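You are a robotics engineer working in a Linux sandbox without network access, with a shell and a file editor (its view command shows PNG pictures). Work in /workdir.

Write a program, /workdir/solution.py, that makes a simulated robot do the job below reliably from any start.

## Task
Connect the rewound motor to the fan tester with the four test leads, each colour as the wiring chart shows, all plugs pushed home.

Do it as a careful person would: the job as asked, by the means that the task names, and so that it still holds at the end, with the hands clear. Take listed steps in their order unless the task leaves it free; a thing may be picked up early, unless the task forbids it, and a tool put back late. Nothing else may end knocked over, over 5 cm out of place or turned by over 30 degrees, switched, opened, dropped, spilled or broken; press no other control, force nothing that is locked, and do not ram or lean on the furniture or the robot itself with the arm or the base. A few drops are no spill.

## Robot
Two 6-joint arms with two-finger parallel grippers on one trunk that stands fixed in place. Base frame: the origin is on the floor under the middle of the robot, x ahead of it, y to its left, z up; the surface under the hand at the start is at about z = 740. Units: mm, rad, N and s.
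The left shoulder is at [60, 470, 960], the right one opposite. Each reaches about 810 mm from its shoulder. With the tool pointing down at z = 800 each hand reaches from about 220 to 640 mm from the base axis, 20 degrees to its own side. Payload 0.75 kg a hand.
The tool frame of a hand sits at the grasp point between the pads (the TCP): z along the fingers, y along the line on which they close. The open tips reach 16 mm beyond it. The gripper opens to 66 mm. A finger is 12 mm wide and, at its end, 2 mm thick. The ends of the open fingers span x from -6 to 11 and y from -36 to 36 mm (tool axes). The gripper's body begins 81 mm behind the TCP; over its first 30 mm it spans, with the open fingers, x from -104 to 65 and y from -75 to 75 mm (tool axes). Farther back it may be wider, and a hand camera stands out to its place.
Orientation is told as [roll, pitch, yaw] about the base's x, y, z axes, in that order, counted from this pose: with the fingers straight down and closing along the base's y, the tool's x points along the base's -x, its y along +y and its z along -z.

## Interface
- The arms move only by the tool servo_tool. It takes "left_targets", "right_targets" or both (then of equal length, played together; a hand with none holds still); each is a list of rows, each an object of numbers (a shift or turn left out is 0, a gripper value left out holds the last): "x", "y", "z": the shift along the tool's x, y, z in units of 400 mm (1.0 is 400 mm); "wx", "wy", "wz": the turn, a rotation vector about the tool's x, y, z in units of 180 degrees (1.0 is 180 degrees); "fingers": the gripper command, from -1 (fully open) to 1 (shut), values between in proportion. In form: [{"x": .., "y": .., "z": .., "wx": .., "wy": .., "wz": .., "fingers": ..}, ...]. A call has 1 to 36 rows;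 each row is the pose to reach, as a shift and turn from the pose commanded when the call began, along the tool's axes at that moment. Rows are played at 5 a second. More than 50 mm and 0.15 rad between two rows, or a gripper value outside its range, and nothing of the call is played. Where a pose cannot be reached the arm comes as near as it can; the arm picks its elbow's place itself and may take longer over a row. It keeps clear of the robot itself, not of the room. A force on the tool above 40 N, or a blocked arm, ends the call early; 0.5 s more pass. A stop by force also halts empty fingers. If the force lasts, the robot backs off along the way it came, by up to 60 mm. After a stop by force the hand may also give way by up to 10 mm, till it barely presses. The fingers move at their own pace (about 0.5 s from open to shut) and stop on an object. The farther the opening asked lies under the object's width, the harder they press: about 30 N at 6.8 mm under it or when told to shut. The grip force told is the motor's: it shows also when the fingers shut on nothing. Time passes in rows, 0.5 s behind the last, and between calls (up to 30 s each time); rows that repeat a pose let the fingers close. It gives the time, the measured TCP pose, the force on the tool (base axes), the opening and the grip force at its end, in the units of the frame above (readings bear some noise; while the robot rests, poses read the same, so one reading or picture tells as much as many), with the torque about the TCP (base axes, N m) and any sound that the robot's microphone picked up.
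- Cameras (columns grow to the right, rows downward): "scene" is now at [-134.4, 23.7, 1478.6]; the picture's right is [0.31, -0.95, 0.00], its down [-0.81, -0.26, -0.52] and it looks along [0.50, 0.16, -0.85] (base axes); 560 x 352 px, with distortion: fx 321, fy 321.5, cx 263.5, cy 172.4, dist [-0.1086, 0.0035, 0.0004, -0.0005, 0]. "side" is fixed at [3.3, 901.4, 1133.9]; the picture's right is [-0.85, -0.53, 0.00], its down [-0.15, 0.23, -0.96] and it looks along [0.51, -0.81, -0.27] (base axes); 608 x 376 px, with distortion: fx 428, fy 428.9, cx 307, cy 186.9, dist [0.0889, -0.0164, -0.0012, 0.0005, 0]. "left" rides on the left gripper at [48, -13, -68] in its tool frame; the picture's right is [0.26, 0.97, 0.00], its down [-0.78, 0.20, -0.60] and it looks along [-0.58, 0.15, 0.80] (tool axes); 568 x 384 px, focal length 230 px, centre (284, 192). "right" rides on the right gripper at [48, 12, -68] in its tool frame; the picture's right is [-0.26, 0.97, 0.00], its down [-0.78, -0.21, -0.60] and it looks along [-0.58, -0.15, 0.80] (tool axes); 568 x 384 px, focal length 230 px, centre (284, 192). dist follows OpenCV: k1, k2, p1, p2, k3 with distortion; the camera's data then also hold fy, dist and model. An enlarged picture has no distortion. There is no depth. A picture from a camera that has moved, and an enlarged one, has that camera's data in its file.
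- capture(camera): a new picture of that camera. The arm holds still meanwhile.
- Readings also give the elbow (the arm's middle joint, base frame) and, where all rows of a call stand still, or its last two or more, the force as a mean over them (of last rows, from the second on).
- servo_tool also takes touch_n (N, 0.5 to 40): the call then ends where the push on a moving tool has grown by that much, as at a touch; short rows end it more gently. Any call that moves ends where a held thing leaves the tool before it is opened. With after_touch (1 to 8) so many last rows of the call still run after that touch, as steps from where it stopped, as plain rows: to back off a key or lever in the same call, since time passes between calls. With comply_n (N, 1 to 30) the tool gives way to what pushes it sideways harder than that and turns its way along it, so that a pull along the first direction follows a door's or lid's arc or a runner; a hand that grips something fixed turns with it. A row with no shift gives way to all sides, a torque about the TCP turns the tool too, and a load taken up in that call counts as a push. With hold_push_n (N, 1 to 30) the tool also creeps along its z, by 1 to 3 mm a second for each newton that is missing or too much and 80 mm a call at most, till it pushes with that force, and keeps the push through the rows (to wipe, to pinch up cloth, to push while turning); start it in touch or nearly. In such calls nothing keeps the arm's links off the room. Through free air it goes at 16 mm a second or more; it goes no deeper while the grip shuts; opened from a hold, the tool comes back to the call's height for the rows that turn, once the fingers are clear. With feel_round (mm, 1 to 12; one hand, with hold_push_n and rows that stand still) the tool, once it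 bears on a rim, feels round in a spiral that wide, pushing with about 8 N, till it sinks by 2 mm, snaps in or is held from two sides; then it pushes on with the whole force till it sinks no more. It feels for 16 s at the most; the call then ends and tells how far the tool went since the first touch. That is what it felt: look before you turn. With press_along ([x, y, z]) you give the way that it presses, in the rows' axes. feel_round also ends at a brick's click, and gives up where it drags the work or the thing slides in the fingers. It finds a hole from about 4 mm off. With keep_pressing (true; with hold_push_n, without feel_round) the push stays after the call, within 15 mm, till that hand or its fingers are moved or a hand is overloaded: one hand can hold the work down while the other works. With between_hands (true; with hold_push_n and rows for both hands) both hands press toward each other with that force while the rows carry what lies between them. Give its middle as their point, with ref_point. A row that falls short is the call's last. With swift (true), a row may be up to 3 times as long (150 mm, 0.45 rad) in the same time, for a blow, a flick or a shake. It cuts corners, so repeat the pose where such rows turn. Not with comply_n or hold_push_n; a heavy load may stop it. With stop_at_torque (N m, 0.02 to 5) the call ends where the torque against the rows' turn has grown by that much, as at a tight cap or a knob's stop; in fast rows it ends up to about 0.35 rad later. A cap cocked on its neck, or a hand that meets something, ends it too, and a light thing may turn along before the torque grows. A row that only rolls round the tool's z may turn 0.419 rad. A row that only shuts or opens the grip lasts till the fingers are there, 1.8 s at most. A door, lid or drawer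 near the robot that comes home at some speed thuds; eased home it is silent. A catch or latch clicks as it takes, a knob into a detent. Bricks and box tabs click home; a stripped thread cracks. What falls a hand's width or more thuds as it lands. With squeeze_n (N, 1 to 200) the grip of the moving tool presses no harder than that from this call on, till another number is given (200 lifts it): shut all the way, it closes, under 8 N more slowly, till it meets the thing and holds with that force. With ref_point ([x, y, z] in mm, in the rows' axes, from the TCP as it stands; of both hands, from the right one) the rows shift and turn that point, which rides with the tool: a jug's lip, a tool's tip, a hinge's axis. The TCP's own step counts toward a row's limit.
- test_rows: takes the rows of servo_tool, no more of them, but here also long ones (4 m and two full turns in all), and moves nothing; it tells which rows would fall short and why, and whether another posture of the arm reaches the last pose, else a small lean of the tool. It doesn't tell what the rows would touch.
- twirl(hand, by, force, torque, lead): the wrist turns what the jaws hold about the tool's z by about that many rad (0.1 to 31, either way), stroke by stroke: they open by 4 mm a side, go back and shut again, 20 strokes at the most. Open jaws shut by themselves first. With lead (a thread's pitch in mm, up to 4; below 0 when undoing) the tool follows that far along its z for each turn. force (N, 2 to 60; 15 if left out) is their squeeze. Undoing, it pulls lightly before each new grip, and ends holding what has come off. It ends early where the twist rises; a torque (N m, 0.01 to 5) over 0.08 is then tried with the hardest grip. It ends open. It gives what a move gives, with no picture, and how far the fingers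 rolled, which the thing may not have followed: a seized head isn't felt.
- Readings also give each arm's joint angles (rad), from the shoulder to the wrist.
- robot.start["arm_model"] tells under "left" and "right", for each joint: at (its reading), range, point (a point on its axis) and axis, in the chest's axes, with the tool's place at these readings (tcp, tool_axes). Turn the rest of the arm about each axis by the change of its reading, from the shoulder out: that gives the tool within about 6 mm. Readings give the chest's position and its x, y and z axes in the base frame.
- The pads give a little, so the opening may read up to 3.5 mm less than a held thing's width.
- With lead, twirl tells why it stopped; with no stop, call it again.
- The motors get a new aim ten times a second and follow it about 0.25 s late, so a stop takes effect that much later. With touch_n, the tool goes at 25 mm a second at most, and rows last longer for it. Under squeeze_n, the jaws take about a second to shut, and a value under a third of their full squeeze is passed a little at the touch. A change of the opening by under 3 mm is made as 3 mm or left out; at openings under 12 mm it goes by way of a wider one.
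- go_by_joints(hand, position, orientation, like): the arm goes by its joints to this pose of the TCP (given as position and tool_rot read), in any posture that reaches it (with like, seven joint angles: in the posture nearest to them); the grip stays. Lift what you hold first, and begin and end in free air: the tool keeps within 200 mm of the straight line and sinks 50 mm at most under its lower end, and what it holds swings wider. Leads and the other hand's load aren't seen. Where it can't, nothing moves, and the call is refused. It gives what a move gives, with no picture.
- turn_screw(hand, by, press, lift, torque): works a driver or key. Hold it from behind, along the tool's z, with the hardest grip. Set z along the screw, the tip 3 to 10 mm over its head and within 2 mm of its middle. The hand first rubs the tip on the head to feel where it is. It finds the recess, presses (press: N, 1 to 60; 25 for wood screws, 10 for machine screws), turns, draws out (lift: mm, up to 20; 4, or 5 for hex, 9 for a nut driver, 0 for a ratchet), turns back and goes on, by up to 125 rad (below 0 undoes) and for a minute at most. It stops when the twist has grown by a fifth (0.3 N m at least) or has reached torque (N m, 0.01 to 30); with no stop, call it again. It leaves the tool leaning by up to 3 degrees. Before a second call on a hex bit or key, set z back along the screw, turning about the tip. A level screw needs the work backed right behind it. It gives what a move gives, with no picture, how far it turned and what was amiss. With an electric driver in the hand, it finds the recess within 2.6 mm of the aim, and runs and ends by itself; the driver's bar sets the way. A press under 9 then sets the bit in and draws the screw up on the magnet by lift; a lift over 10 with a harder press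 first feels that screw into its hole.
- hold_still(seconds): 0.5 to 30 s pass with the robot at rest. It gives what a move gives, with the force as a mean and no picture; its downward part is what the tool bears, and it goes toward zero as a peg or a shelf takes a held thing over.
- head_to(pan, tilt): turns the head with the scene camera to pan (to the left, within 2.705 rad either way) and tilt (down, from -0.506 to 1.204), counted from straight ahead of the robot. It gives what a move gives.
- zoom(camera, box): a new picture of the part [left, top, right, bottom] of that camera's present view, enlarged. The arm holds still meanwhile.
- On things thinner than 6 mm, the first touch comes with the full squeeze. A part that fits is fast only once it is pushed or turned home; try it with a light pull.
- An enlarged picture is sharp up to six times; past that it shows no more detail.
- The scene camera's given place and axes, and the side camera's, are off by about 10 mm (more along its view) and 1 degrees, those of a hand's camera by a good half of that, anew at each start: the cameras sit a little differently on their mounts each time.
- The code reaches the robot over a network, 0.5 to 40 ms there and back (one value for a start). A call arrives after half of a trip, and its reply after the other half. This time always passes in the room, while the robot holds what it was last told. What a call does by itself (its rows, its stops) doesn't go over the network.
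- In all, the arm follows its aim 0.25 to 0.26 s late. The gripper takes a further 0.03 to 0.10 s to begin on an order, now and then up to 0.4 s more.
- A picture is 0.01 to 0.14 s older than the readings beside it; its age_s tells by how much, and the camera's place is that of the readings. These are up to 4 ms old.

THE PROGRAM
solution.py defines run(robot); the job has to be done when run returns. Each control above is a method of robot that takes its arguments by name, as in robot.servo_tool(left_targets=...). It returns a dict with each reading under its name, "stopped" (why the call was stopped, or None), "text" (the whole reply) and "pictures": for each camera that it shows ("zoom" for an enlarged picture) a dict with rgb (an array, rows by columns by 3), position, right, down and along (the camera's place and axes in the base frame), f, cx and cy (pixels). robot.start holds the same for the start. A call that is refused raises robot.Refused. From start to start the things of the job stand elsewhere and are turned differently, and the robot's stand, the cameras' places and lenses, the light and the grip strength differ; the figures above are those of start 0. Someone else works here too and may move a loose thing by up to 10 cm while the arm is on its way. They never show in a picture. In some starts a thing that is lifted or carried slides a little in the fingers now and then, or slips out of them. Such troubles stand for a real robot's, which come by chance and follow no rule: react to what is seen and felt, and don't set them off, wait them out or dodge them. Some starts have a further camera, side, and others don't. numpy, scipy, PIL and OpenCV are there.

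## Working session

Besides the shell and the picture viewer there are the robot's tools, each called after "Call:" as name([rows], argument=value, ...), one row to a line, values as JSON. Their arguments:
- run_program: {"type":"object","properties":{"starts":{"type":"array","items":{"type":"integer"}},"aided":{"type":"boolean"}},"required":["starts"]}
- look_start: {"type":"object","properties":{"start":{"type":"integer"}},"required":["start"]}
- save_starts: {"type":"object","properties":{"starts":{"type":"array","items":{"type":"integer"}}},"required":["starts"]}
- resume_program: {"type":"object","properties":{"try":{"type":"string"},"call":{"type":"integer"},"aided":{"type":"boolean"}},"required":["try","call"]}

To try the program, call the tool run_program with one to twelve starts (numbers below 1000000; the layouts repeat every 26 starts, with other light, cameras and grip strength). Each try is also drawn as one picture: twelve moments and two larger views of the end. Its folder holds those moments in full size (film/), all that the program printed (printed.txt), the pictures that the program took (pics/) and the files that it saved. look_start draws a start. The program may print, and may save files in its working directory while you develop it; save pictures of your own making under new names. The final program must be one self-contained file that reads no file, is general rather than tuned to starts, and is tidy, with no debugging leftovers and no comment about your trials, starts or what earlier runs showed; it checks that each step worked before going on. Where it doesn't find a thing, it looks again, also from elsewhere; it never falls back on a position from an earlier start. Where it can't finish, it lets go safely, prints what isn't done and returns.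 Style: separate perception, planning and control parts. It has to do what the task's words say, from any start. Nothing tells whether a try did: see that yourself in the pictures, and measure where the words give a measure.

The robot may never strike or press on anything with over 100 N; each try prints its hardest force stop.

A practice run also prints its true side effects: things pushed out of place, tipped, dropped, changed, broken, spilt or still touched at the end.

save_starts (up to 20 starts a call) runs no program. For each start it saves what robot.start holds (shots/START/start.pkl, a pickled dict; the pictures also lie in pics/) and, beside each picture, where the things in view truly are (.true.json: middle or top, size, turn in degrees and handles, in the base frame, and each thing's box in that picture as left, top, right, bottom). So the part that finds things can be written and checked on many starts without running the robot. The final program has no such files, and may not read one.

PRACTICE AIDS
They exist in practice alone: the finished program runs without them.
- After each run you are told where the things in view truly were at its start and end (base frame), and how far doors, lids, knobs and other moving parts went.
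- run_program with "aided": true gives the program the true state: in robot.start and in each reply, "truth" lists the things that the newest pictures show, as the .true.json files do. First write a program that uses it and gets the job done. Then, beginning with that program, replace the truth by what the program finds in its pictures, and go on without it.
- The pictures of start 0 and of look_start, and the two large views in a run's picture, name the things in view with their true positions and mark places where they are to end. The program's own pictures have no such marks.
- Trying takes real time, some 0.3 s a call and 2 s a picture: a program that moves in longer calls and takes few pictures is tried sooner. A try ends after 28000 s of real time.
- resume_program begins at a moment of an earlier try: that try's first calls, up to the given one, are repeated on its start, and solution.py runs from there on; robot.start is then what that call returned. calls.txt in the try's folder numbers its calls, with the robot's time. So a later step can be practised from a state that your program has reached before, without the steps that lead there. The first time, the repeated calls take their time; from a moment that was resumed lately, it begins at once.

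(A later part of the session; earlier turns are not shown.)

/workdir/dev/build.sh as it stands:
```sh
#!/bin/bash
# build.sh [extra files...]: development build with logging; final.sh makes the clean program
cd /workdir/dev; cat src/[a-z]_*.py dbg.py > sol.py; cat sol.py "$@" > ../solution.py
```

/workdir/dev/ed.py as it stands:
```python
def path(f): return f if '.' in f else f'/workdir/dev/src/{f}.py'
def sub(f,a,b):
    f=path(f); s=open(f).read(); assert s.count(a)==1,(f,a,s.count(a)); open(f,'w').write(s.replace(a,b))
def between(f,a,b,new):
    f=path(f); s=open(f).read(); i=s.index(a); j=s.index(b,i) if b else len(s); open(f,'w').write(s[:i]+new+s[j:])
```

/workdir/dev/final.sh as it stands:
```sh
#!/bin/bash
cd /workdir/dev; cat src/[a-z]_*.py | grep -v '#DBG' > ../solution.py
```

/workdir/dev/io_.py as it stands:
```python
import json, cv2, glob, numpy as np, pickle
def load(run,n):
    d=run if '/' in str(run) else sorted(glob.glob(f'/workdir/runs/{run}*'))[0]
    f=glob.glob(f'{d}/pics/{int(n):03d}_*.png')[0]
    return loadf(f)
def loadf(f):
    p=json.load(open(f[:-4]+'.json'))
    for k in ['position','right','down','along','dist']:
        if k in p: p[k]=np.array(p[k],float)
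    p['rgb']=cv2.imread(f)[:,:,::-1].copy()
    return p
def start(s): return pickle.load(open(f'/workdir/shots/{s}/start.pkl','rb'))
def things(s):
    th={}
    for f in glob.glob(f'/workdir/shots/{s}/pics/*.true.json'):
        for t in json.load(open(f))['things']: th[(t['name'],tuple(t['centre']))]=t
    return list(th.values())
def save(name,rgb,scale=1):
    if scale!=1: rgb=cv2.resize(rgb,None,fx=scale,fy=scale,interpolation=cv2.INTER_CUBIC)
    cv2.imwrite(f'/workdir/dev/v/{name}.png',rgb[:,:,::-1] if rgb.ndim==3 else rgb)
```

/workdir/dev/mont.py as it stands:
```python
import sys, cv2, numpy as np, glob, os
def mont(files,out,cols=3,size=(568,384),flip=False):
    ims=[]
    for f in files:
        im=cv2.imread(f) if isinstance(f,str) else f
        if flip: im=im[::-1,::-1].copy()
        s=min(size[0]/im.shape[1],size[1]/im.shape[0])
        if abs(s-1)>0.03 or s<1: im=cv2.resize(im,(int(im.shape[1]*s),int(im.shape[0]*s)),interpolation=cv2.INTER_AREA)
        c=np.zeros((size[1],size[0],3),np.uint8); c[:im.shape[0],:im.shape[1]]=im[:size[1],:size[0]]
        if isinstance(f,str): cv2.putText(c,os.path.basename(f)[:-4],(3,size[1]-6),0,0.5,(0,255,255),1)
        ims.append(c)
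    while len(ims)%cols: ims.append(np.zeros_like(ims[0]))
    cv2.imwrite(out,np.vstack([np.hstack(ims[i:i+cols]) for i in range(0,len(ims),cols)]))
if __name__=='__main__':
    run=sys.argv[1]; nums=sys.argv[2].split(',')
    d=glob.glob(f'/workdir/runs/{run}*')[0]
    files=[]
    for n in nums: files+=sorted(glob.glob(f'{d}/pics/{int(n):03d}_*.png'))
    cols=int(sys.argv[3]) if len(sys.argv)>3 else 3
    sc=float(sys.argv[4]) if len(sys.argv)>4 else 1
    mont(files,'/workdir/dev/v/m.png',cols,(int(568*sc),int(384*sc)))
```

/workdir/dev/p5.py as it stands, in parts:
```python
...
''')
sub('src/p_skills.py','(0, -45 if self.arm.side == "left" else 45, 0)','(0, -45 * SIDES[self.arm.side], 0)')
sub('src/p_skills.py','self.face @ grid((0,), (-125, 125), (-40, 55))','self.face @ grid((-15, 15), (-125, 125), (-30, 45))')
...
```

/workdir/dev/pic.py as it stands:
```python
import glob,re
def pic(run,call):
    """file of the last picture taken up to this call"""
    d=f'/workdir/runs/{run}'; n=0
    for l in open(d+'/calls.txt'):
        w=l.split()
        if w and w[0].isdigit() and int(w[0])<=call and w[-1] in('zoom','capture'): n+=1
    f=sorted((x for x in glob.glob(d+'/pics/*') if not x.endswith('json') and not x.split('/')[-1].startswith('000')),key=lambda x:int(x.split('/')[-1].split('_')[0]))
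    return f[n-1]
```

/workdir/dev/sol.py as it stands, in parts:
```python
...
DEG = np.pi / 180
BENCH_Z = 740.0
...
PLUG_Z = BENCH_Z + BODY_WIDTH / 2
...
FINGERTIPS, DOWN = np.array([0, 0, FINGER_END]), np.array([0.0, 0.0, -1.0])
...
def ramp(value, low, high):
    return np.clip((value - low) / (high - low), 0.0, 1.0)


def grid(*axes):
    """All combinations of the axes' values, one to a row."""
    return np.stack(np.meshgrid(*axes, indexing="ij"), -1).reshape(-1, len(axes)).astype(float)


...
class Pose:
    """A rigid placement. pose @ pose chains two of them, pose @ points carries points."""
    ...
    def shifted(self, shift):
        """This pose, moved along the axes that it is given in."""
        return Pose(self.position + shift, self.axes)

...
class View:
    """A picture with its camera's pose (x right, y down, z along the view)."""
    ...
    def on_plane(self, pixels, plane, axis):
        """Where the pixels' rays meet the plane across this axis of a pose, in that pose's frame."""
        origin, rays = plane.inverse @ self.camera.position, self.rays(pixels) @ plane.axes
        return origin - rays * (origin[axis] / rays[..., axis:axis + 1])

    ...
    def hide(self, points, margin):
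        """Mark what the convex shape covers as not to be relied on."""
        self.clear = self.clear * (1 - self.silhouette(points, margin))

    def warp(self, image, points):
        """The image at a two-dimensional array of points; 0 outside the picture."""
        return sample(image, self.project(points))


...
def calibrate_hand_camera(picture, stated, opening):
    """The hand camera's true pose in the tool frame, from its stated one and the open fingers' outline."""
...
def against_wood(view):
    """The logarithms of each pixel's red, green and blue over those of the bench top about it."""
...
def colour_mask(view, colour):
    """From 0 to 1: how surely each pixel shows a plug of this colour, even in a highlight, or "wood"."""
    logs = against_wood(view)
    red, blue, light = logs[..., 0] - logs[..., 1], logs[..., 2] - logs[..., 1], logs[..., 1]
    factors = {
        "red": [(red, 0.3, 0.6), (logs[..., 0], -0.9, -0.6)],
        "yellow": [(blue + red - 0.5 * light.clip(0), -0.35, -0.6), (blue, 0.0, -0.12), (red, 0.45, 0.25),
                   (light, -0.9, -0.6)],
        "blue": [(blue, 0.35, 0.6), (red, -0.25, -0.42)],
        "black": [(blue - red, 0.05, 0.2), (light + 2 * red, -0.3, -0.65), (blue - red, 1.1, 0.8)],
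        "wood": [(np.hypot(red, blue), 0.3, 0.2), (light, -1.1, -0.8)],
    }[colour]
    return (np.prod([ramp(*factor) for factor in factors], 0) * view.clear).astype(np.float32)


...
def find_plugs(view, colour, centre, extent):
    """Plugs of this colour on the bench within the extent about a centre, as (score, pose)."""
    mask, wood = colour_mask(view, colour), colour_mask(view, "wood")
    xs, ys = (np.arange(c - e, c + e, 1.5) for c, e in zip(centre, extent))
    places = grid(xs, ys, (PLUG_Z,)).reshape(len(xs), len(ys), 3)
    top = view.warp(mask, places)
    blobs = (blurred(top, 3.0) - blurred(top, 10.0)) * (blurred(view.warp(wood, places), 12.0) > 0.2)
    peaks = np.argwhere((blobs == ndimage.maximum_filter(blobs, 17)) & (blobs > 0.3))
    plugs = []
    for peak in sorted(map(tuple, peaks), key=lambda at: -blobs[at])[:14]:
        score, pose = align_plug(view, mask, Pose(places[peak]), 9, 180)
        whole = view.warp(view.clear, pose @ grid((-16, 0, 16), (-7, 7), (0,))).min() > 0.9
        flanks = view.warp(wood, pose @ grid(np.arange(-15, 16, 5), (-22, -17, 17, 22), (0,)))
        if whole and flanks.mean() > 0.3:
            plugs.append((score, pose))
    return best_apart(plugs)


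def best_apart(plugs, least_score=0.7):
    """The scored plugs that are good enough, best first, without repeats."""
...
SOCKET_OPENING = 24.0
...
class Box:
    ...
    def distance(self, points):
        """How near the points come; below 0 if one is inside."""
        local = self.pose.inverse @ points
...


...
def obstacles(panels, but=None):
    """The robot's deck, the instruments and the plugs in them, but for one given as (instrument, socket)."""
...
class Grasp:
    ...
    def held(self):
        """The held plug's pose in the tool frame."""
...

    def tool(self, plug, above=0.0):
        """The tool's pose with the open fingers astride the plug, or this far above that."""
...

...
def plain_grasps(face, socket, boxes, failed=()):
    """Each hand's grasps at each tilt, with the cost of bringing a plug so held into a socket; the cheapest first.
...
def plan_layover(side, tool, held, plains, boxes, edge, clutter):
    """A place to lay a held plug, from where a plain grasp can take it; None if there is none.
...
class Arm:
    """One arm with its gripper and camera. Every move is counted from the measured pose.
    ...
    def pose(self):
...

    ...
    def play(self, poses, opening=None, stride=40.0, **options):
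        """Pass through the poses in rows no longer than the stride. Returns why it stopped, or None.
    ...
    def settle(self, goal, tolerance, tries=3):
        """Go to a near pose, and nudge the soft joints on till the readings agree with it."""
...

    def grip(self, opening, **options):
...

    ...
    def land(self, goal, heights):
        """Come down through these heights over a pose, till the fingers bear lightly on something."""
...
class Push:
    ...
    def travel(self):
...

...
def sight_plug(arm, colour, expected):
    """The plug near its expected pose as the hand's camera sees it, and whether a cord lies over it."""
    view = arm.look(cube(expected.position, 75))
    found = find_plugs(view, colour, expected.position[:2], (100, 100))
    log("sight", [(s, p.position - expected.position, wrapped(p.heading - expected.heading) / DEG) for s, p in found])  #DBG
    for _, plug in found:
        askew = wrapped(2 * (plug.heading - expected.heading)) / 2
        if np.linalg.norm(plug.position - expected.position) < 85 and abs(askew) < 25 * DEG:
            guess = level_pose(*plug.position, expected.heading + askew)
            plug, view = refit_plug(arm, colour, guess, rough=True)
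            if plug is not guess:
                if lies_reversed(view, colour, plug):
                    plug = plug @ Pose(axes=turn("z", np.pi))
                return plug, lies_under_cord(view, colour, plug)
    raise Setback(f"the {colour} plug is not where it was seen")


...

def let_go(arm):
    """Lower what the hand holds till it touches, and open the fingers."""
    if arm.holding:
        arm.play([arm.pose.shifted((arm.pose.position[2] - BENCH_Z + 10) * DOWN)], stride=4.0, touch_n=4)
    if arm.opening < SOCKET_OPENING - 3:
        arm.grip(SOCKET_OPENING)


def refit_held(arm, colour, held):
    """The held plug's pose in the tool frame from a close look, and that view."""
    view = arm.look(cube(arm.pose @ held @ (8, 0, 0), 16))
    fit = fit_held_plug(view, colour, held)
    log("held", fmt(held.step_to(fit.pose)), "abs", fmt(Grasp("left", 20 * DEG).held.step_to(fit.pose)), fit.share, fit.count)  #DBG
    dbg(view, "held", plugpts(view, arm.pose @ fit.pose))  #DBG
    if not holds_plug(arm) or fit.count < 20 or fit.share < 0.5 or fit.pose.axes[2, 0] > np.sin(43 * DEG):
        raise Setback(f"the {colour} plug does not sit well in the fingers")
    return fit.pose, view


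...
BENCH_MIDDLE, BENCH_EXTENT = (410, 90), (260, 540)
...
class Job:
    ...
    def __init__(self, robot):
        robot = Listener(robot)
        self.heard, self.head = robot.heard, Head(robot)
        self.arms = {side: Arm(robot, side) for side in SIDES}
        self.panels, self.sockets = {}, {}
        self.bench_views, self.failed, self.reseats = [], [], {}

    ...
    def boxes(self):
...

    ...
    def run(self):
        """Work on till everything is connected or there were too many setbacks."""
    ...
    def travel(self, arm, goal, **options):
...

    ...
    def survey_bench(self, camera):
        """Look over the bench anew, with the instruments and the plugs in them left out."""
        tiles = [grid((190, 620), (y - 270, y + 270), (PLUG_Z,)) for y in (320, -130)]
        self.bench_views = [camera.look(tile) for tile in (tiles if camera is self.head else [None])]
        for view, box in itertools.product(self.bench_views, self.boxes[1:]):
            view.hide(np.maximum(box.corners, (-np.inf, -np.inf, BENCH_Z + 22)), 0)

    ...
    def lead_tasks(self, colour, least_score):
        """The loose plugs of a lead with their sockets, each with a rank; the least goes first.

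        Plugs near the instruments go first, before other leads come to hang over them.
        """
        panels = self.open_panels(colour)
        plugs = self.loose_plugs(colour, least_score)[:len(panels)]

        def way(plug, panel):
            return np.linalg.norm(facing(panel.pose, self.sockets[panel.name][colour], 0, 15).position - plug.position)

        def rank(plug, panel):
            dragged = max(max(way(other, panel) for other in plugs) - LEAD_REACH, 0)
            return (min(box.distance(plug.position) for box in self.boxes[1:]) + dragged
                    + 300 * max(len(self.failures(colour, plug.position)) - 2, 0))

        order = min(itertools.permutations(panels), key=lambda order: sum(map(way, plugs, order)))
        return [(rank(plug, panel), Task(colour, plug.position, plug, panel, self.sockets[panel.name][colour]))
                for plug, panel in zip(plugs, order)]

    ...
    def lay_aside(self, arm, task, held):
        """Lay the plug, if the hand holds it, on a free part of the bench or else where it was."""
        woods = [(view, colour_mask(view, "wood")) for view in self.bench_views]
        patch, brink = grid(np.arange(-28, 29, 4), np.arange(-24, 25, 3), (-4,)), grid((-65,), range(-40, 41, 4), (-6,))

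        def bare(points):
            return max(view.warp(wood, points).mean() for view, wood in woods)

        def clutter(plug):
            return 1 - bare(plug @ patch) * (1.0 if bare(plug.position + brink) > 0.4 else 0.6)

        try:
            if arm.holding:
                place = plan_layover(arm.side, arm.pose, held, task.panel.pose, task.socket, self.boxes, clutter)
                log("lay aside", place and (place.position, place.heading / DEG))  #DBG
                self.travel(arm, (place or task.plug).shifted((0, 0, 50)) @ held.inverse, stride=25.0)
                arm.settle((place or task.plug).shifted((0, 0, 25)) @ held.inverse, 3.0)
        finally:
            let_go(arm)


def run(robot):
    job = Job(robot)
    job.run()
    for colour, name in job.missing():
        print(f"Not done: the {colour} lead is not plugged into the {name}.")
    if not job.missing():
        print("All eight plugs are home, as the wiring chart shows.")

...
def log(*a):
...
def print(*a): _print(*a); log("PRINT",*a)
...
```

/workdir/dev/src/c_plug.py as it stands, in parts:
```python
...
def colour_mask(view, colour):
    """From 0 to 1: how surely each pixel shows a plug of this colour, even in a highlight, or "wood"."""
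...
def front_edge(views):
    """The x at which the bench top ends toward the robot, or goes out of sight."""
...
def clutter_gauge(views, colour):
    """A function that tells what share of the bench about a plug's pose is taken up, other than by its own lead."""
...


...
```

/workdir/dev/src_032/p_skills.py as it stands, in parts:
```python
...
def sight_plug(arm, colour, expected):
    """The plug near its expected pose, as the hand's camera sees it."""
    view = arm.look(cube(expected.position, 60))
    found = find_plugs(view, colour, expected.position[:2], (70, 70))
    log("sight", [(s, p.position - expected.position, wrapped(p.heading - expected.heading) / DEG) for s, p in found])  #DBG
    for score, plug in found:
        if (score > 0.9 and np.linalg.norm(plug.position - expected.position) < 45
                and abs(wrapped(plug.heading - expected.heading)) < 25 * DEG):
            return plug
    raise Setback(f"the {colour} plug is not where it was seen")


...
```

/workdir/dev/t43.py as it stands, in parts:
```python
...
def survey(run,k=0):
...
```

```bash
cd /workdir/dev; python3 - <<'E'
from ed import *
between('p_skills','def let_go','def refit_held','''def let_go(arm, held):
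    """Lower the plug, if the hand holds it, till it rests on the bench, and open the fingers."""
    if arm.holding:
        resting = arm.pose.shifted(((arm.pose @ held).position[2] - PLUG_Z) * DOWN)
        if not arm.play([resting.shifted((0, 0, 14))], stride=8.0, touch_n=15):
            arm.land(resting, np.arange(8, -25, -2.5))
    if arm.opening < SOCKET_OPENING - 3:
        arm.grip(SOCKET_OPENING)


''')
sub('t_job','''                    let_go(arm)
''','''                    let_go(arm, held)
''')
between('t_job','''        woods = [(view, colour_mask(view, "wood"))''','def run(robot)','''        try:
            if arm.holding:
                plains = plain_grasps(task.panel.pose, task.socket, self.boxes)
                place = plan_layover(arm.side, arm.pose, held, plains, self.boxes, self.edge,
                                     clutter_gauge(self.bench_views, task.colour))
                log("lay aside", place and (place.position, place.heading / DEG))  #DBG
                self.travel(arm, (place or task.plug).shifted((0, 0, 50)) @ held.inverse, stride=25.0)
                arm.settle((place or task.plug).shifted((0, 0, 28)) @ held.inverse, 3.0)
        finally:
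            let_go(arm, held)


''')
sub('t_job','''        for view, box in itertools.product(self.bench_views, self.boxes[1:]):''','''        self.edge = self.edge or front_edge(self.bench_views)
        for view, box in itertools.product(self.bench_views, self.boxes[1:]):''')
sub('t_job','''        self.panels, self.sockets = {}, {}
''','''        self.panels, self.sockets, self.edge = {}, {}, None
''')
sub('t_job','''        Plugs near the instruments go first, before other leads come to hang over them.
''','''        A plug just towed and those near the instruments go first, before other leads come to hang over them.
''')
sub('t_job','''            return (min(box.distance(plug.position) for box in self.boxes[1:]) + dragged
''','''            towed = any(task.grasp.towing and task.colour == colour and task.panel is panel for task in self.failed[-1:])
            return (min(box.distance(plug.position) for box in self.boxes[1:]) + dragged - 200 * towed
''')
E
./build.sh; awk '/CHOICE black tester.*call 381/{f=1} f{print} /call 440/{exit}' ../runs/057_start34/log.txt | cut -c1-190
```

```text
CHOICE black tester 0.00 (left 35.00 10.00 0.00 0.00 False) call 381
sight ((1.29 [ -7.5 -15.5   0. ] 2.50) (0.92 [ 38.5 -96.    0. ] -91.50))
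refit [ 284.  -210.7  740.8] [-93.7   0.8   0.3] 0.95 77
      d080_plug
direction -1.00 6.73 1.00
cover 0.00
SEEN [18.1 -6.4 -5.7][ 0.   0.  -0.2] inf
CHOICE black tester 0.00 (right 15.00 0.00 0.00 0 True) call 385
sight ((1.08 [ 66.  -86.5   0. ] -120.33) (0.80 [-63.  54.   0.] 14.67))
refit [ 224.7 -162.1  746.6] [-86.2  -2.  -13. ] 0.35 71
      d081_plug
refit [ 223.6 -159.8  745.8] [-92.4 -17.   -4.3] 0.22 40
      d082_plug
TROUBLE the black plug is not where it was seen call 392
PRINT Setback: the black plug is not where it was seen.
track motor 0 0.97 [-0.  0.  0.][0. 0. 0.]
track tester 0 0.98 [-0.  0.  0.][ 0.  0. -0.]
lying black ((1.26 [ 292.5 -194. ] -91.00) (0.92 [ 524. -379.] -158.00) (0.90 [ 564. -459.] 53.00) (0.86 [ 498. -436.] -122.00) (0.82 [ 334.5 -288.5] -166.00) (0.81 [ 332.5 -341. ] -144.00))
lying yellow ((1.30 [260. 317.] 84.00) (1.30 [ 253. -209.] -93.50))
CHOICE black tester 0.00 (left 35.00 10.00 0.00 0.00 False) call 398
sight ((1.30 [ -8.5 -17.5   0. ] -2.50) (0.92 [ 38. -95.   0.] -99.00))
refit [ 284.1 -210.7  741.1] [-93.6  -0.    0.5] 0.90 72
      d083_plug
direction -1.00 6.81 1.00
cover 0.00
SEEN [16.8 -8.1 -5.4][ 0.   0.  -2.6] inf
CHOICE black tester 0.00 (right -15.00 -5.00 0.00 28.00 True) call 402
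sight ((0.79 [-66.  21.   0.] -175.37))
refit [ 222.6 -205.5  748.1] [-87.6 -30.1   6.1] 0.60 72
      d084_plug
direction 1.00 12.50 1.00
cover 0.00
SEEN [ -1.2 -61.7   1.6][  -0.    -0.  -177.1] 0.00
CHOICE black tester 0.00 (right -15.00 30.00 0.00 28.00 True) call 408
sight ((0.73 [  0.5 -34.    0. ] -168.32))
refit [ 224.3 -223.1  747.2] [ 90.8  21.  -14.5] 0.63 74
      d085_plug
direction 1.00 12.50 1.00
cover 0.00
SEEN [-17.6  -1.9   0.7][  0.    0.  176.2] 0.12
CHOICE black tester 0.00 (right 0.00 -20.00 0.00 0 True) call 412
sight ((0.80 [-1.5  3.   0. ] 20.50))
refit [ 229.  -220.5  745.6] [-78.6   0.   -0.1] 0.05 5
      d086_plug
refit [ 225.2 -199.8  746.1] [-83.7   0.6 -13.7] 0.44 60
      d087_plug
TROUBLE the black plug is not where it was seen call 416
PRINT Setback: the black plug is not where it was seen.
track motor 0 0.97 [-0.  0.  0.][0. 0. 0.]
track tester 0 0.98 [-0.  0.  0.][ 0.  0. -0.]
lying black ((1.26 [ 291.5 -193. ] -93.50) (0.91 [ 564. -459.] 53.00) (0.91 [ 537. -414.] 117.50) (0.86 [ 497. -436.] -122.00) (0.82 [ 335. -288.] -166.00))
lying yellow ((1.30 [260. 317.] 86.50) (1.30 [ 254. -211.] -88.50))
CHOICE black tester 0.00 (right -30.00 0.00 0.00 28.00 True) call 422
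sight ((1.08 [-71.   45.5   0. ] 14.50) (0.71 [-4.  5.  0.] -7.50))
refit [ 222.1 -150.   747. ] [-89.6 -18.    7.7] 0.68 81
      d088_plug
direction 1.00 0.16 1.00
cover 0.00
SEEN [-38.7 -71.9   0.5][0.  0.  1.5] 0.35
CHOICE black tester 0.00 (right -15.00 -30.00 0.00 28.00 True) call 426
sight ((1.05 [ 62.  -53.5   0. ] -1.49) (0.89 [ 0. -7.  0.] 178.01))
refit [ 284.2 -202.8  740.9] [-93.3   0.1  -0.3] 0.94 113
      d089_plug
direction -1.00 6.21 1.00
cover 0.00
SEEN [50.6 63.9 -5.6][ 0.   0.  -1.3] 0.00
CHOICE black tester 0.00 (right -15.00 -5.00 0.00 28.00 True) call 429
sight ((0.88 [-66.  18.   0.] -177.68))
refit [ 224.6 -207.   754.3] [-74.3   0.   -0.1] 0.20 23
      d090_plug
refit [ 217.2 -210.3  747.7] [-46.1   0.2   0.6] 0.48 43
      d091_plug
TROUBLE the black plug is not where it was seen call 433
PRINT Setback: the black plug is not where it was seen.
track motor 0 0.97 [-0.  0.  0.][0. 0. 0.]
track tester 0 0.98 [-0.  0.  0.][ 0.  0. -0.]
lying black ((1.26 [ 292.5 -194. ] -91.00) (0.94 [ 563.5 -459. ] 50.00) (0.91 [ 537. -414.] 117.50) (0.86 [ 498. -436.] -122.00) (0.82 [ 338. -285.] -175.00) (0.81 [ 333.5 -342. ] -144.00))
lying yellow ((1.30 [260. 317.] 86.50) (1.30 [ 254. -211.] -88.50))
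CHOICE yellow motor 0.00 (left 30.00 10.00 15.00 0.00 False) call 440
```

```bash
cd /workdir/dev; python3 - <<'E'
from pic import pic
from mont import mont
import glob
r='057_start34'; d='/workdir/runs/'+r
print([l for l in open(d+'/calls.txt') if 381<=int(l.split()[0])<=433 and 'servo' not in l].__len__())
print(' '.join(l.split()[0]+l.split()[-1][0] for l in open(d+'/calls.txt') if 379<=int(l.split()[0])<=433))
F=[pic(r,383),d+'/d080_plug.jpg',pic(r,389),d+'/d081_plug.jpg',pic(r,406),d+'/d084_plug.jpg',pic(r,424),d+'/d088_plug.jpg',pic(r,431)]
mont(F,'v/a.jpg',3)
E
```

```text
30
379z 380z 381z 382s 383s 384z 385z 386s 387s 388s 389s 390z 391z 392z 393s 394s 395z 396z 397z 398z 399s 400s 401z 402z 403s 404s 405s 406s 407z 408z 409s 410s 411z 412z 413s 414z 415z 416z 417s 418s 419z 420z 421z 422z 423s 424s 425z 426z 427s 428z 429z 430s 431z 432z 433z
```

View /workdir/dev/v/a.jpg

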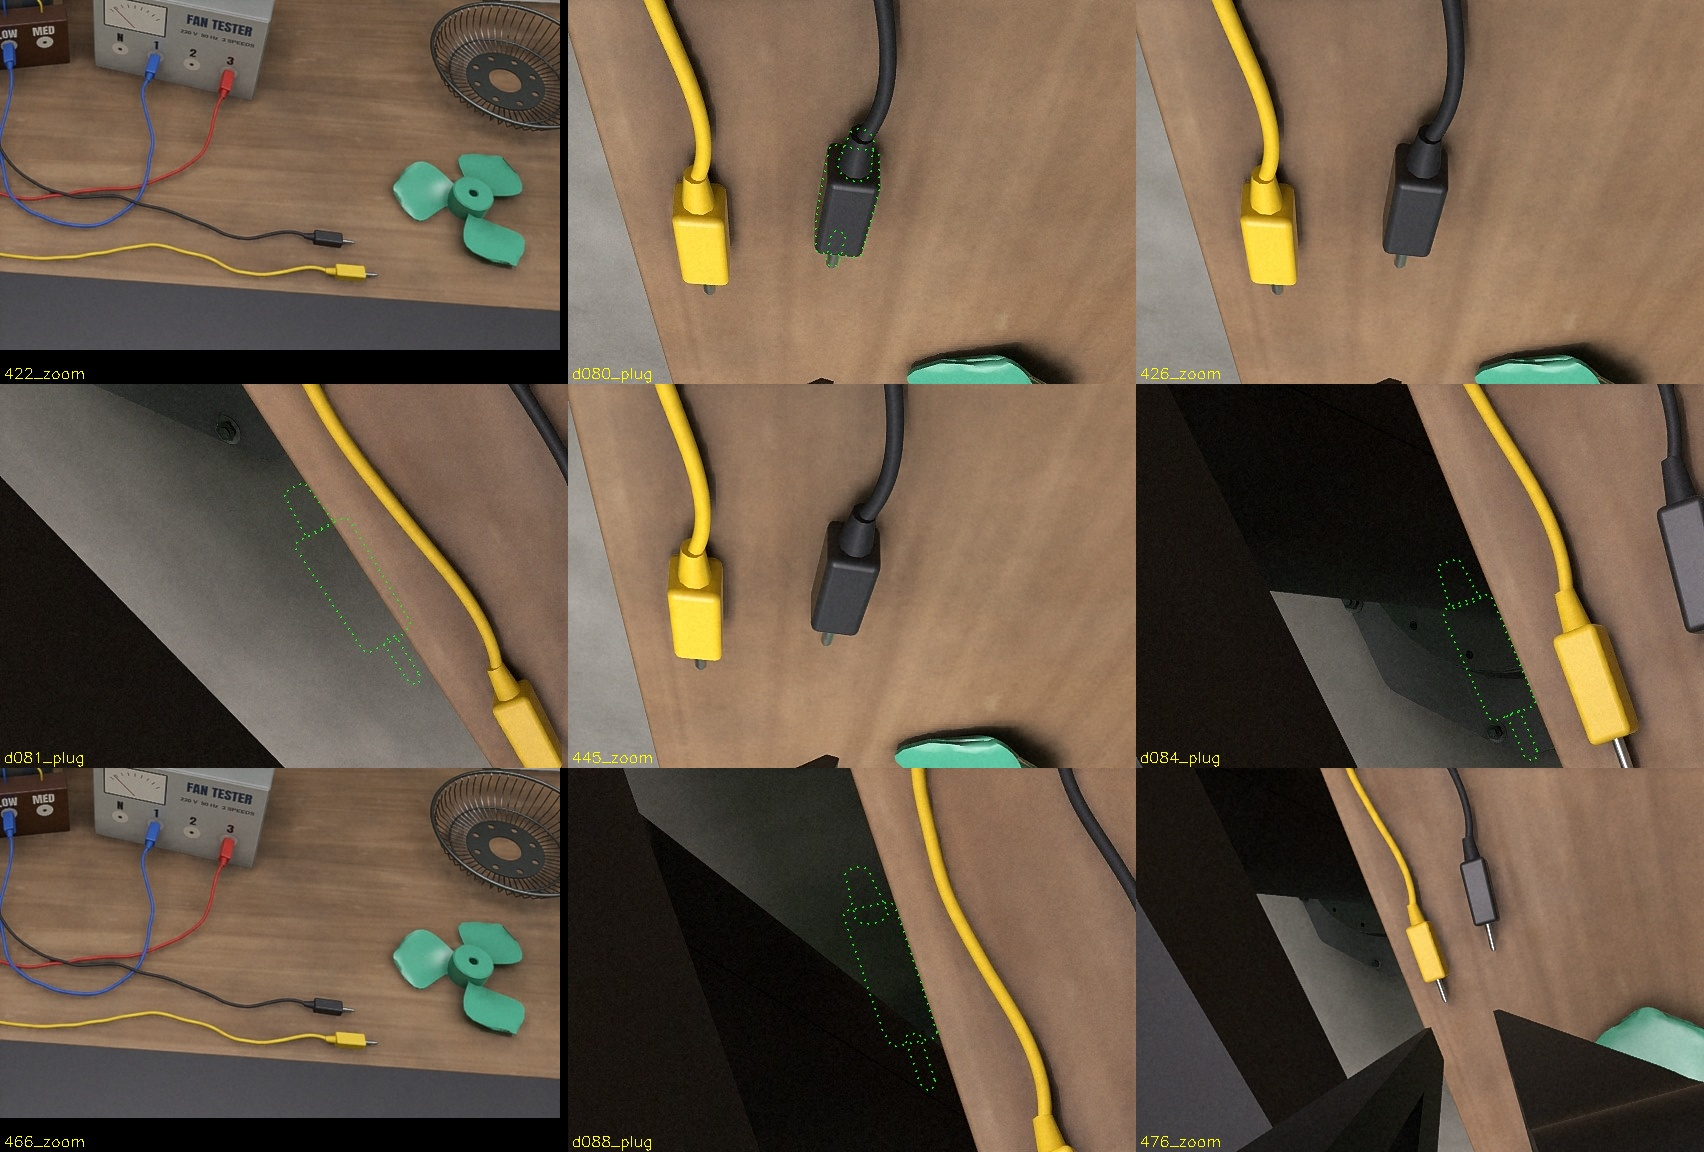

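```bash
cd /workdir/dev; cat > t45.py <<'E'
import sol,glob
from sol import *
from io_ import loadf,start
from pic import pic
from mont import mont
sol.log=lambda *a:None
class R: pass
def stated(side):
    r=R(); r.start=start(0); return Arm(r,side).mount
def mount(run,side):
    f=sorted(f for f in glob.glob(f'/workdir/runs/{run}/pics/0[01]*_{side}.png') if '000_' not in f)[0]
    return calibrate_hand_camera(loadf(f),stated(side),66.0)[0]
def hview(run,call,side,opening):
    p=loadf(pic(run,call)); tool=View(p).camera@stated(side).inverse
    return View(p,tool@mount(run,side),tool,opening)
if __name__=='__main__':
    ims=[]
    for call in (390,407,425,431):
        v=hview('057_start34',call,'right',20)
        m=colour_mask(v,'black'); w=colour_mask(v,'wood')
        ims+=[v.rgb[:,:,::-1].astype(np.uint8),(np.stack([m,w*0.5,m],2)*255).astype(np.uint8)]
        print([(round(s,2),p.position,round(p.heading/DEG)) for s,p in find_plugs(v,'black',(285,-205),(100,100))])
    L=against_wood(v); 
    for x,y in ((343,125),(340,110),(347,140)): l=L[y,x]; print(v.rgb[y,x],np.round([l[0]-l[1],l[2]-l[1],l[1]],2).tolist())
    mont(ims,'v/a.jpg',4,(454,307))
E
python3 t45.py
```

```text
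[(np.float64(0.79), array([ 223. , -190. ,  746.5]), -79)]
[(np.float64(0.82), array([ 206.5, -221.5,  746.5]), 94)]
[(np.float64(1.08), array([ 194.5, -159.5,  746.5]), -74), (np.float64(0.74), array([ 263.5, -206. ,  746.5]), -91)]
[(np.float64(0.88), array([ 204. , -211. ,  746.5]), 94)]
[126. 121. 126.] [-0.18000000715255737, 0.20999999344348907, 0.10999999940395355]
[124. 120. 123.] [-0.18000000715255737, 0.20999999344348907, 0.10000000149011612]
[123. 117. 119.] [-0.17000000178813934, 0.20999999344348907, 0.07000000029802322]
```

View /workdir/dev/v/a.jpg

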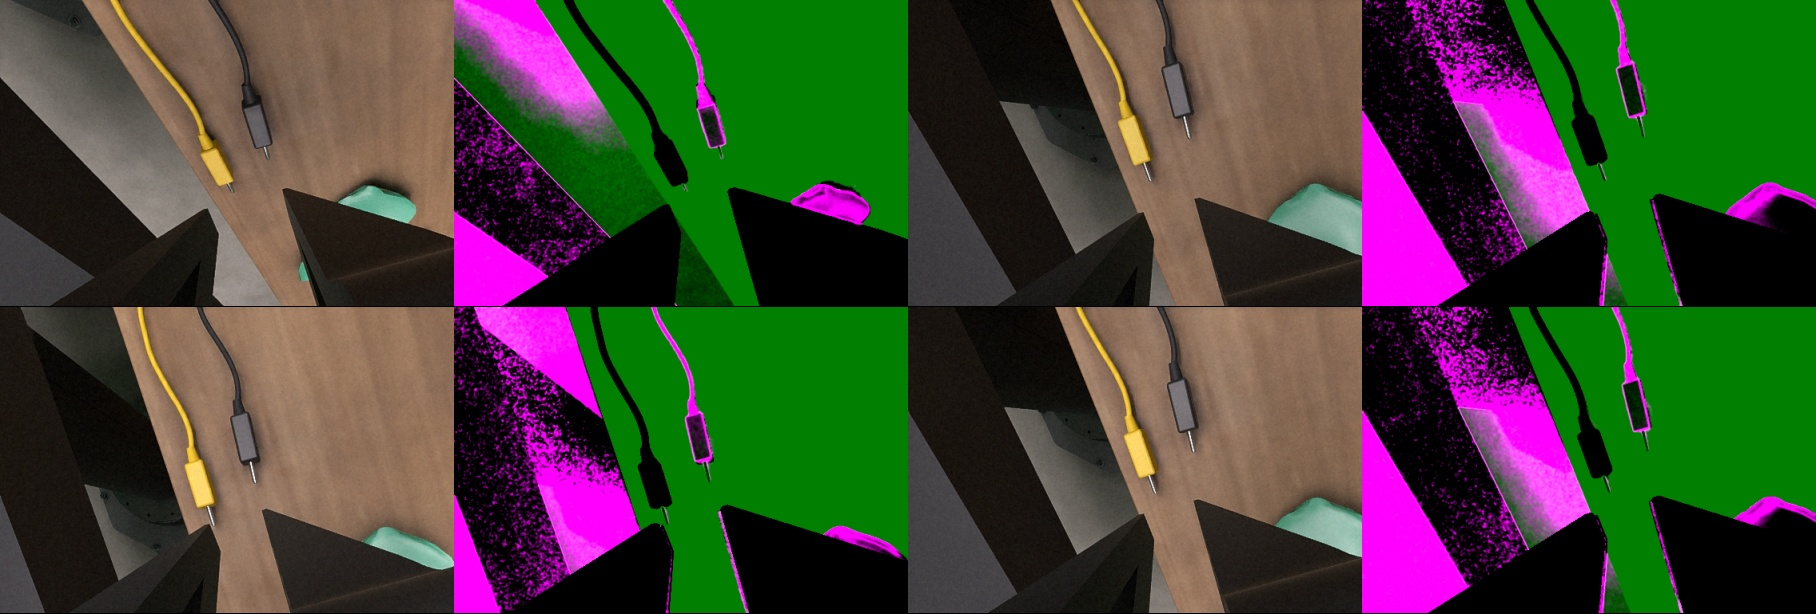

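```bash
cd /workdir/dev; cp sol.py sol_old.py; python3 - <<'E'
from ed import *
sub('c_plug','''    return (np.prod([ramp(*factor) for factor in factors], 0) * view.clear).astype(np.float32)
''','''    mask = np.prod([ramp(*factor) for factor in factors], 0)
    if colour == "black":
        grey = ramp(blue - red, 0.15, 0.25) * ramp(blue - red, 0.75, 0.6)
        mask = np.maximum(mask, grey * ndimage.binary_fill_holes(mask > 0.3))
    return (mask * view.clear).astype(np.float32)
''')
sub('c_plug','''        flanks = view.warp(wood, pose @ grid(np.arange(-15, 16, 5), (-22, -17, 17, 22), (0,)))
        if whole and flanks.mean() > 0.3:
''','''        flanks = [view.warp(wood, pose @ grid(np.arange(-15, 16, 5), sign * np.array((13, 17, 22)), (0,))).mean()
                  for sign in (1, -1)]
        if whole and np.mean(flanks) > 0.3 and (colour != "black" or min(flanks) > 0.15):
''')
E
./build.sh; cat > t46.py <<'E'
from t45 import *
import t43, sol_old, re, sys
sol_old.log=lambda *a:None
def S(f): return ' '.join('%.2f(%.0f %.0f %.0f)'%(s,*p.position[:2],p.heading/DEG) for s,p in f)
for d in sorted(sum((glob.glob(f'/workdir/runs/{a}*') for a in sys.argv[1:]),[])):
    run=d.split('/')[-1]; calls=[l.split() for l in open(d+'/calls.txt')]
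    views,panels=t43.survey(run)
    for v,b in itertools.product(views,obstacles(panels)[1:]): v.hide(np.maximum(b.corners, (-np.inf, -np.inf, BENCH_Z + 22)), 0)
    for m in (sol_old,sol): print(run,'head',S(best_apart([p for v in views for p in m.find_plugs(v,'black',BENCH_MIDDLE,BENCH_EXTENT)],0.8)))
    for l in open(d+'/log.txt'):
        if l.startswith('CHOICE black') and 'inf' not in l:
            c=next(int(w[0]) for w in calls if int(w[0])>int(l.split()[-1]) and w[-1]=='zoom')
            v=hview(run,c,'left' if 'left' in l else 'right',25); mid=v.on_plane(v.size/2,Pose((0,0,PLUG_Z)),2)[:2]
            a,b=(S(m.find_plugs(v,'black',mid,(100,100))) for m in (sol_old,sol))
            print('   ',c,a,'' if a==b else '==> '+b)
E
python3 t46.py 056 057
```

```text
056_start13 head 1.28(404 -232 -106) 1.27(390 268 87) 0.91(236 -405 -19) 0.89(244 450 86) 0.83(564 -436 175) 0.82(388 -340 15)
056_start13 head 1.28(404 -232 -106) 1.27(390 268 87) 0.87(566 -436 170)
    144 1.24(420 -250 -98) 0.96(398 -366 154) ==> 1.30(419 -253 -98)
    335 1.29(392 238 87) 
056_start19 head 1.29(356 -164 -96) 1.28(390 357 87) 0.94(601 -450 -15) 0.91(587 -386 118) 0.82(540 -414 -134) 0.81(398 -250 17)
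056_start19 head 1.29(356 -164 -96) 1.28(390 356 87) 0.96(612 -432 67) 0.93(570 -350 -163) 0.85(557 -388 72)
    165 1.30(390 374 84) 
    397 1.30(351 -152 -96) 0.95(372 -237 175) 
    400 1.30(350 -151 -96) 0.96(371 -236 175) 
056_start3 head 1.28(430 419 93) 1.23(509 -88 -86) 0.84(387 -329 16) 0.84(560 -423 -170) 0.83(247 460 82) 0.82(474 154 103)
056_start3 head 1.28(430 419 93) 1.23(509 -88 -86) 0.88(556 -426 175) 0.82(474 155 103)
    61 1.30(539 -115 -84) ==> 1.30(539 -116 -84)
    318 1.29(426 -43 -27) ==> 1.30(425 -42 -26)
    348 1.23(409 -24 -22) ==> 1.26(409 -24 -22)
    404 1.29(422 398 96) 
056_start4 head 1.26(386 345 87) 1.24(400 -161 -84) 0.97(604 -416 70) 0.90(542 -395 -122) 0.90(580 -372 120)
056_start4 head 1.26(386 345 87) 1.24(400 -161 -84) 0.98(604 -416 70) 0.98(512 -437 98) 0.93(542 -396 -122) 0.89(564 -338 -154)
    150 1.30(416 377 82) 
    331 1.29(388 -140 -86) 
    334 1.29(388 -151 -86) 
056_start7 head 1.28(292 -227 -84) 0.88(294 -390 9) 0.87(232 278 94)
056_start7 head 1.28(292 -227 -84)
    122 1.18(286 -251 -86) ==> 1.30(286 -252 -86)
    465 1.30(221 286 82) 0.90(159 370 -86) ==> 1.30(221 286 82) 0.99(168 298 -70)
056_start9 head 1.28(305 -294 -91) 1.25(302 208 89) 0.84(294 -389 17)
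056_start9 head 1.28(306 -294 -94) 1.25(302 208 92)
    306 1.29(297 229 87) ==> 1.30(297 228 87)
    365 1.20(304 -249 -86) ==> 1.29(304 -250 -86)
057_start26 head 1.28(364 416 82) 1.28(312 -118 -96) 0.99(596 -448 -132) 0.91(580 -391 118) 0.90(541 -414 -115) 0.83(372 -320 -144) 0.80(374 -266 -163)
057_start26 head 1.28(364 416 82) 1.28(312 -118 -96) 0.98(596 -448 -132) 0.91(565 -356 -154) 0.90(550 -401 48) 0.86(608 -408 84) 0.85(544 -446 178)
    301 1.26(366 424 87) 0.70(269 399 74) ==> 1.26(366 421 84) 0.70(269 399 74)
    473 1.29(313 -110 -86) 
057_start27 head 1.28(316 365 84) 1.27(326 -146 -89)
057_start27 head 1.27(316 365 84) 1.27(326 -146 -89) 0.82(528 -438 -170)
    365 1.28(319 -155 -86) ==> 1.28(319 -156 -86)
    489 1.28(310 340 84) ==> 1.27(310 340 84)
057_start28 head 1.27(321 -70 -96) 1.25(366 440 82) 0.89(546 -438 89) 0.88(490 -430 62) 0.84(341 -292 16) 0.81(514 -384 -170)
057_start28 head 1.27(321 -70 -96) 1.25(366 440 82) 0.95(512 -386 -158) 0.89(490 -430 58) 0.89(546 -438 87)
    201 1.23(320 -88 -91) ==> 1.30(320 -91 -91)
    253 1.30(361 442 89) ==> 1.30(361 443 89)
057_start29 head 1.25(507 -90 -94) 1.25(428 424 98) 0.83(570 -436 175) 0.83(382 -338 17) 0.81(474 156 106)
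057_start29 head 1.25(507 -90 -94) 1.25(429 424 96) 0.87(560 -440 175) 0.84(474 156 106)
    62 1.17(517 -77 -92) 
    214 1.29(411 -100 -106) ==> 1.30(411 -102 -106)
    279 1.28(422 361 79) 
057_start31 head 1.24(358 -254 -84) 1.22(330 246 115) 0.81(348 -394 22)
057_start31 head 1.24(358 -254 -84) 1.23(330 246 115)
    301 1.25(342 -258 -86) ==> 1.27(342 -260 -84)
    362 1.28(322 287 106) 0.79(226 239 -74) ==> 1.28(322 287 106) 1.16(229 200 -74)
057_start32 head 1.22(444 -78 -98) 1.21(530 418 74) 0.83(236 372 79) 0.81(558 -424 175) 0.81(364 -331 -178)
057_start32 head 1.22(444 -78 -98) 1.21(530 418 74) 0.86(499 39 98) 0.84(549 -424 -170)
    96 1.29(456 -98 -96) 
    123 1.29(471 -100 -91) ==> 1.30(472 -100 -86)
    161 1.27(507 -101 -74) 0.73(501 -52 88) ==> 1.27(507 -101 -74)
    207 1.27(507 -101 -74) ==> 1.27(508 -102 -74)
    303 1.29(545 396 64) 
    815 1.27(370 321 36) 
057_start34 head 1.27(326 311 84) 1.26(292 -194 -91) 0.92(524 -379 -158) 0.91(563 -459 51) 0.86(498 -436 -122) 0.83(335 -288 -166) 0.81(332 -342 -144)
057_start34 head 1.27(326 311 84) 1.26(292 -194 -91) 0.93(524 -379 -158) 0.93(563 -459 51) 0.88(498 -436 -122)
    243 1.29(307 311 87) ==> 1.29(307 312 87)
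    384 1.30(283 -227 -94) 0.97(338 -310 170) ==> 1.30(283 -227 -94)
    390 1.07(360 -346 146) 0.79(224 -192 -74) ==> 1.29(290 -243 -96) 0.84(223 -205 -79)
    401 1.29(284 -221 -86) 0.99(339 -308 170) ==> 1.29(284 -221 -86)
    407 0.88(207 -279 -94) 0.82(207 -222 94) ==> 1.27(271 -227 -94) 0.88(207 -279 -94)
    411 0.85(216 -187 84) 0.71(218 -261 -74) ==> 1.29(285 -225 -91)
    414 0.80(214 -236 -74) ==> 0.92(214 -255 -79) 0.80(180 -219 -94)
    425 1.08(195 -160 -74) ==> 1.25(264 -211 -91)
    428 0.91(206 -176 86) ==> 0.84(205 -176 82)
    431 0.89(211 -335 65) 0.88(207 -271 -94) 0.87(204 -211 94) ==> 1.26(271 -226 -94) 0.88(207 -271 -94)
    564 1.30(283 -226 -91) 1.01(339 -309 168) ==> 1.30(283 -226 -91)
    569 1.13(198 -274 -82) 1.13(260 -192 -94) 0.87(315 -299 178) ==> 1.16(260 -198 -88) 0.82(310 -300 -166)
    572  
    581 1.26(263 -187 -88) 
    612 1.29(352 68 -46) ==> 1.28(352 68 -46)
057_start36 head 1.28(351 306 82) 1.26(322 -200 -88) 0.94(554 -456 50) 0.91(491 -435 -123) 0.88(524 -410 26)
057_start36 head 1.28(351 306 82) 1.26(322 -200 -88) 0.98(519 -380 -158) 0.95(554 -456 53) 0.92(492 -436 -125)
    200 1.30(339 325 94) ==> 1.30(339 326 94)
    376 1.29(318 -177 -86) 
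    379 1.29(319 -171 -86) 
```

```bash
cd /workdir/dev; python3 - <<'E'
from ed import *
sub('p_skills','''    for _, plug in found:
''','''    for score, plug in found:
''')
sub('p_skills','''expected.position) < 85 and abs(askew)''','''expected.position) < (85 if score > 1.0 else 40) and abs(askew)''')
E
./build.sh; python3 -c "import sol"; rm -rf src_060; cp -r src src_060
```

```text
(no output)
```

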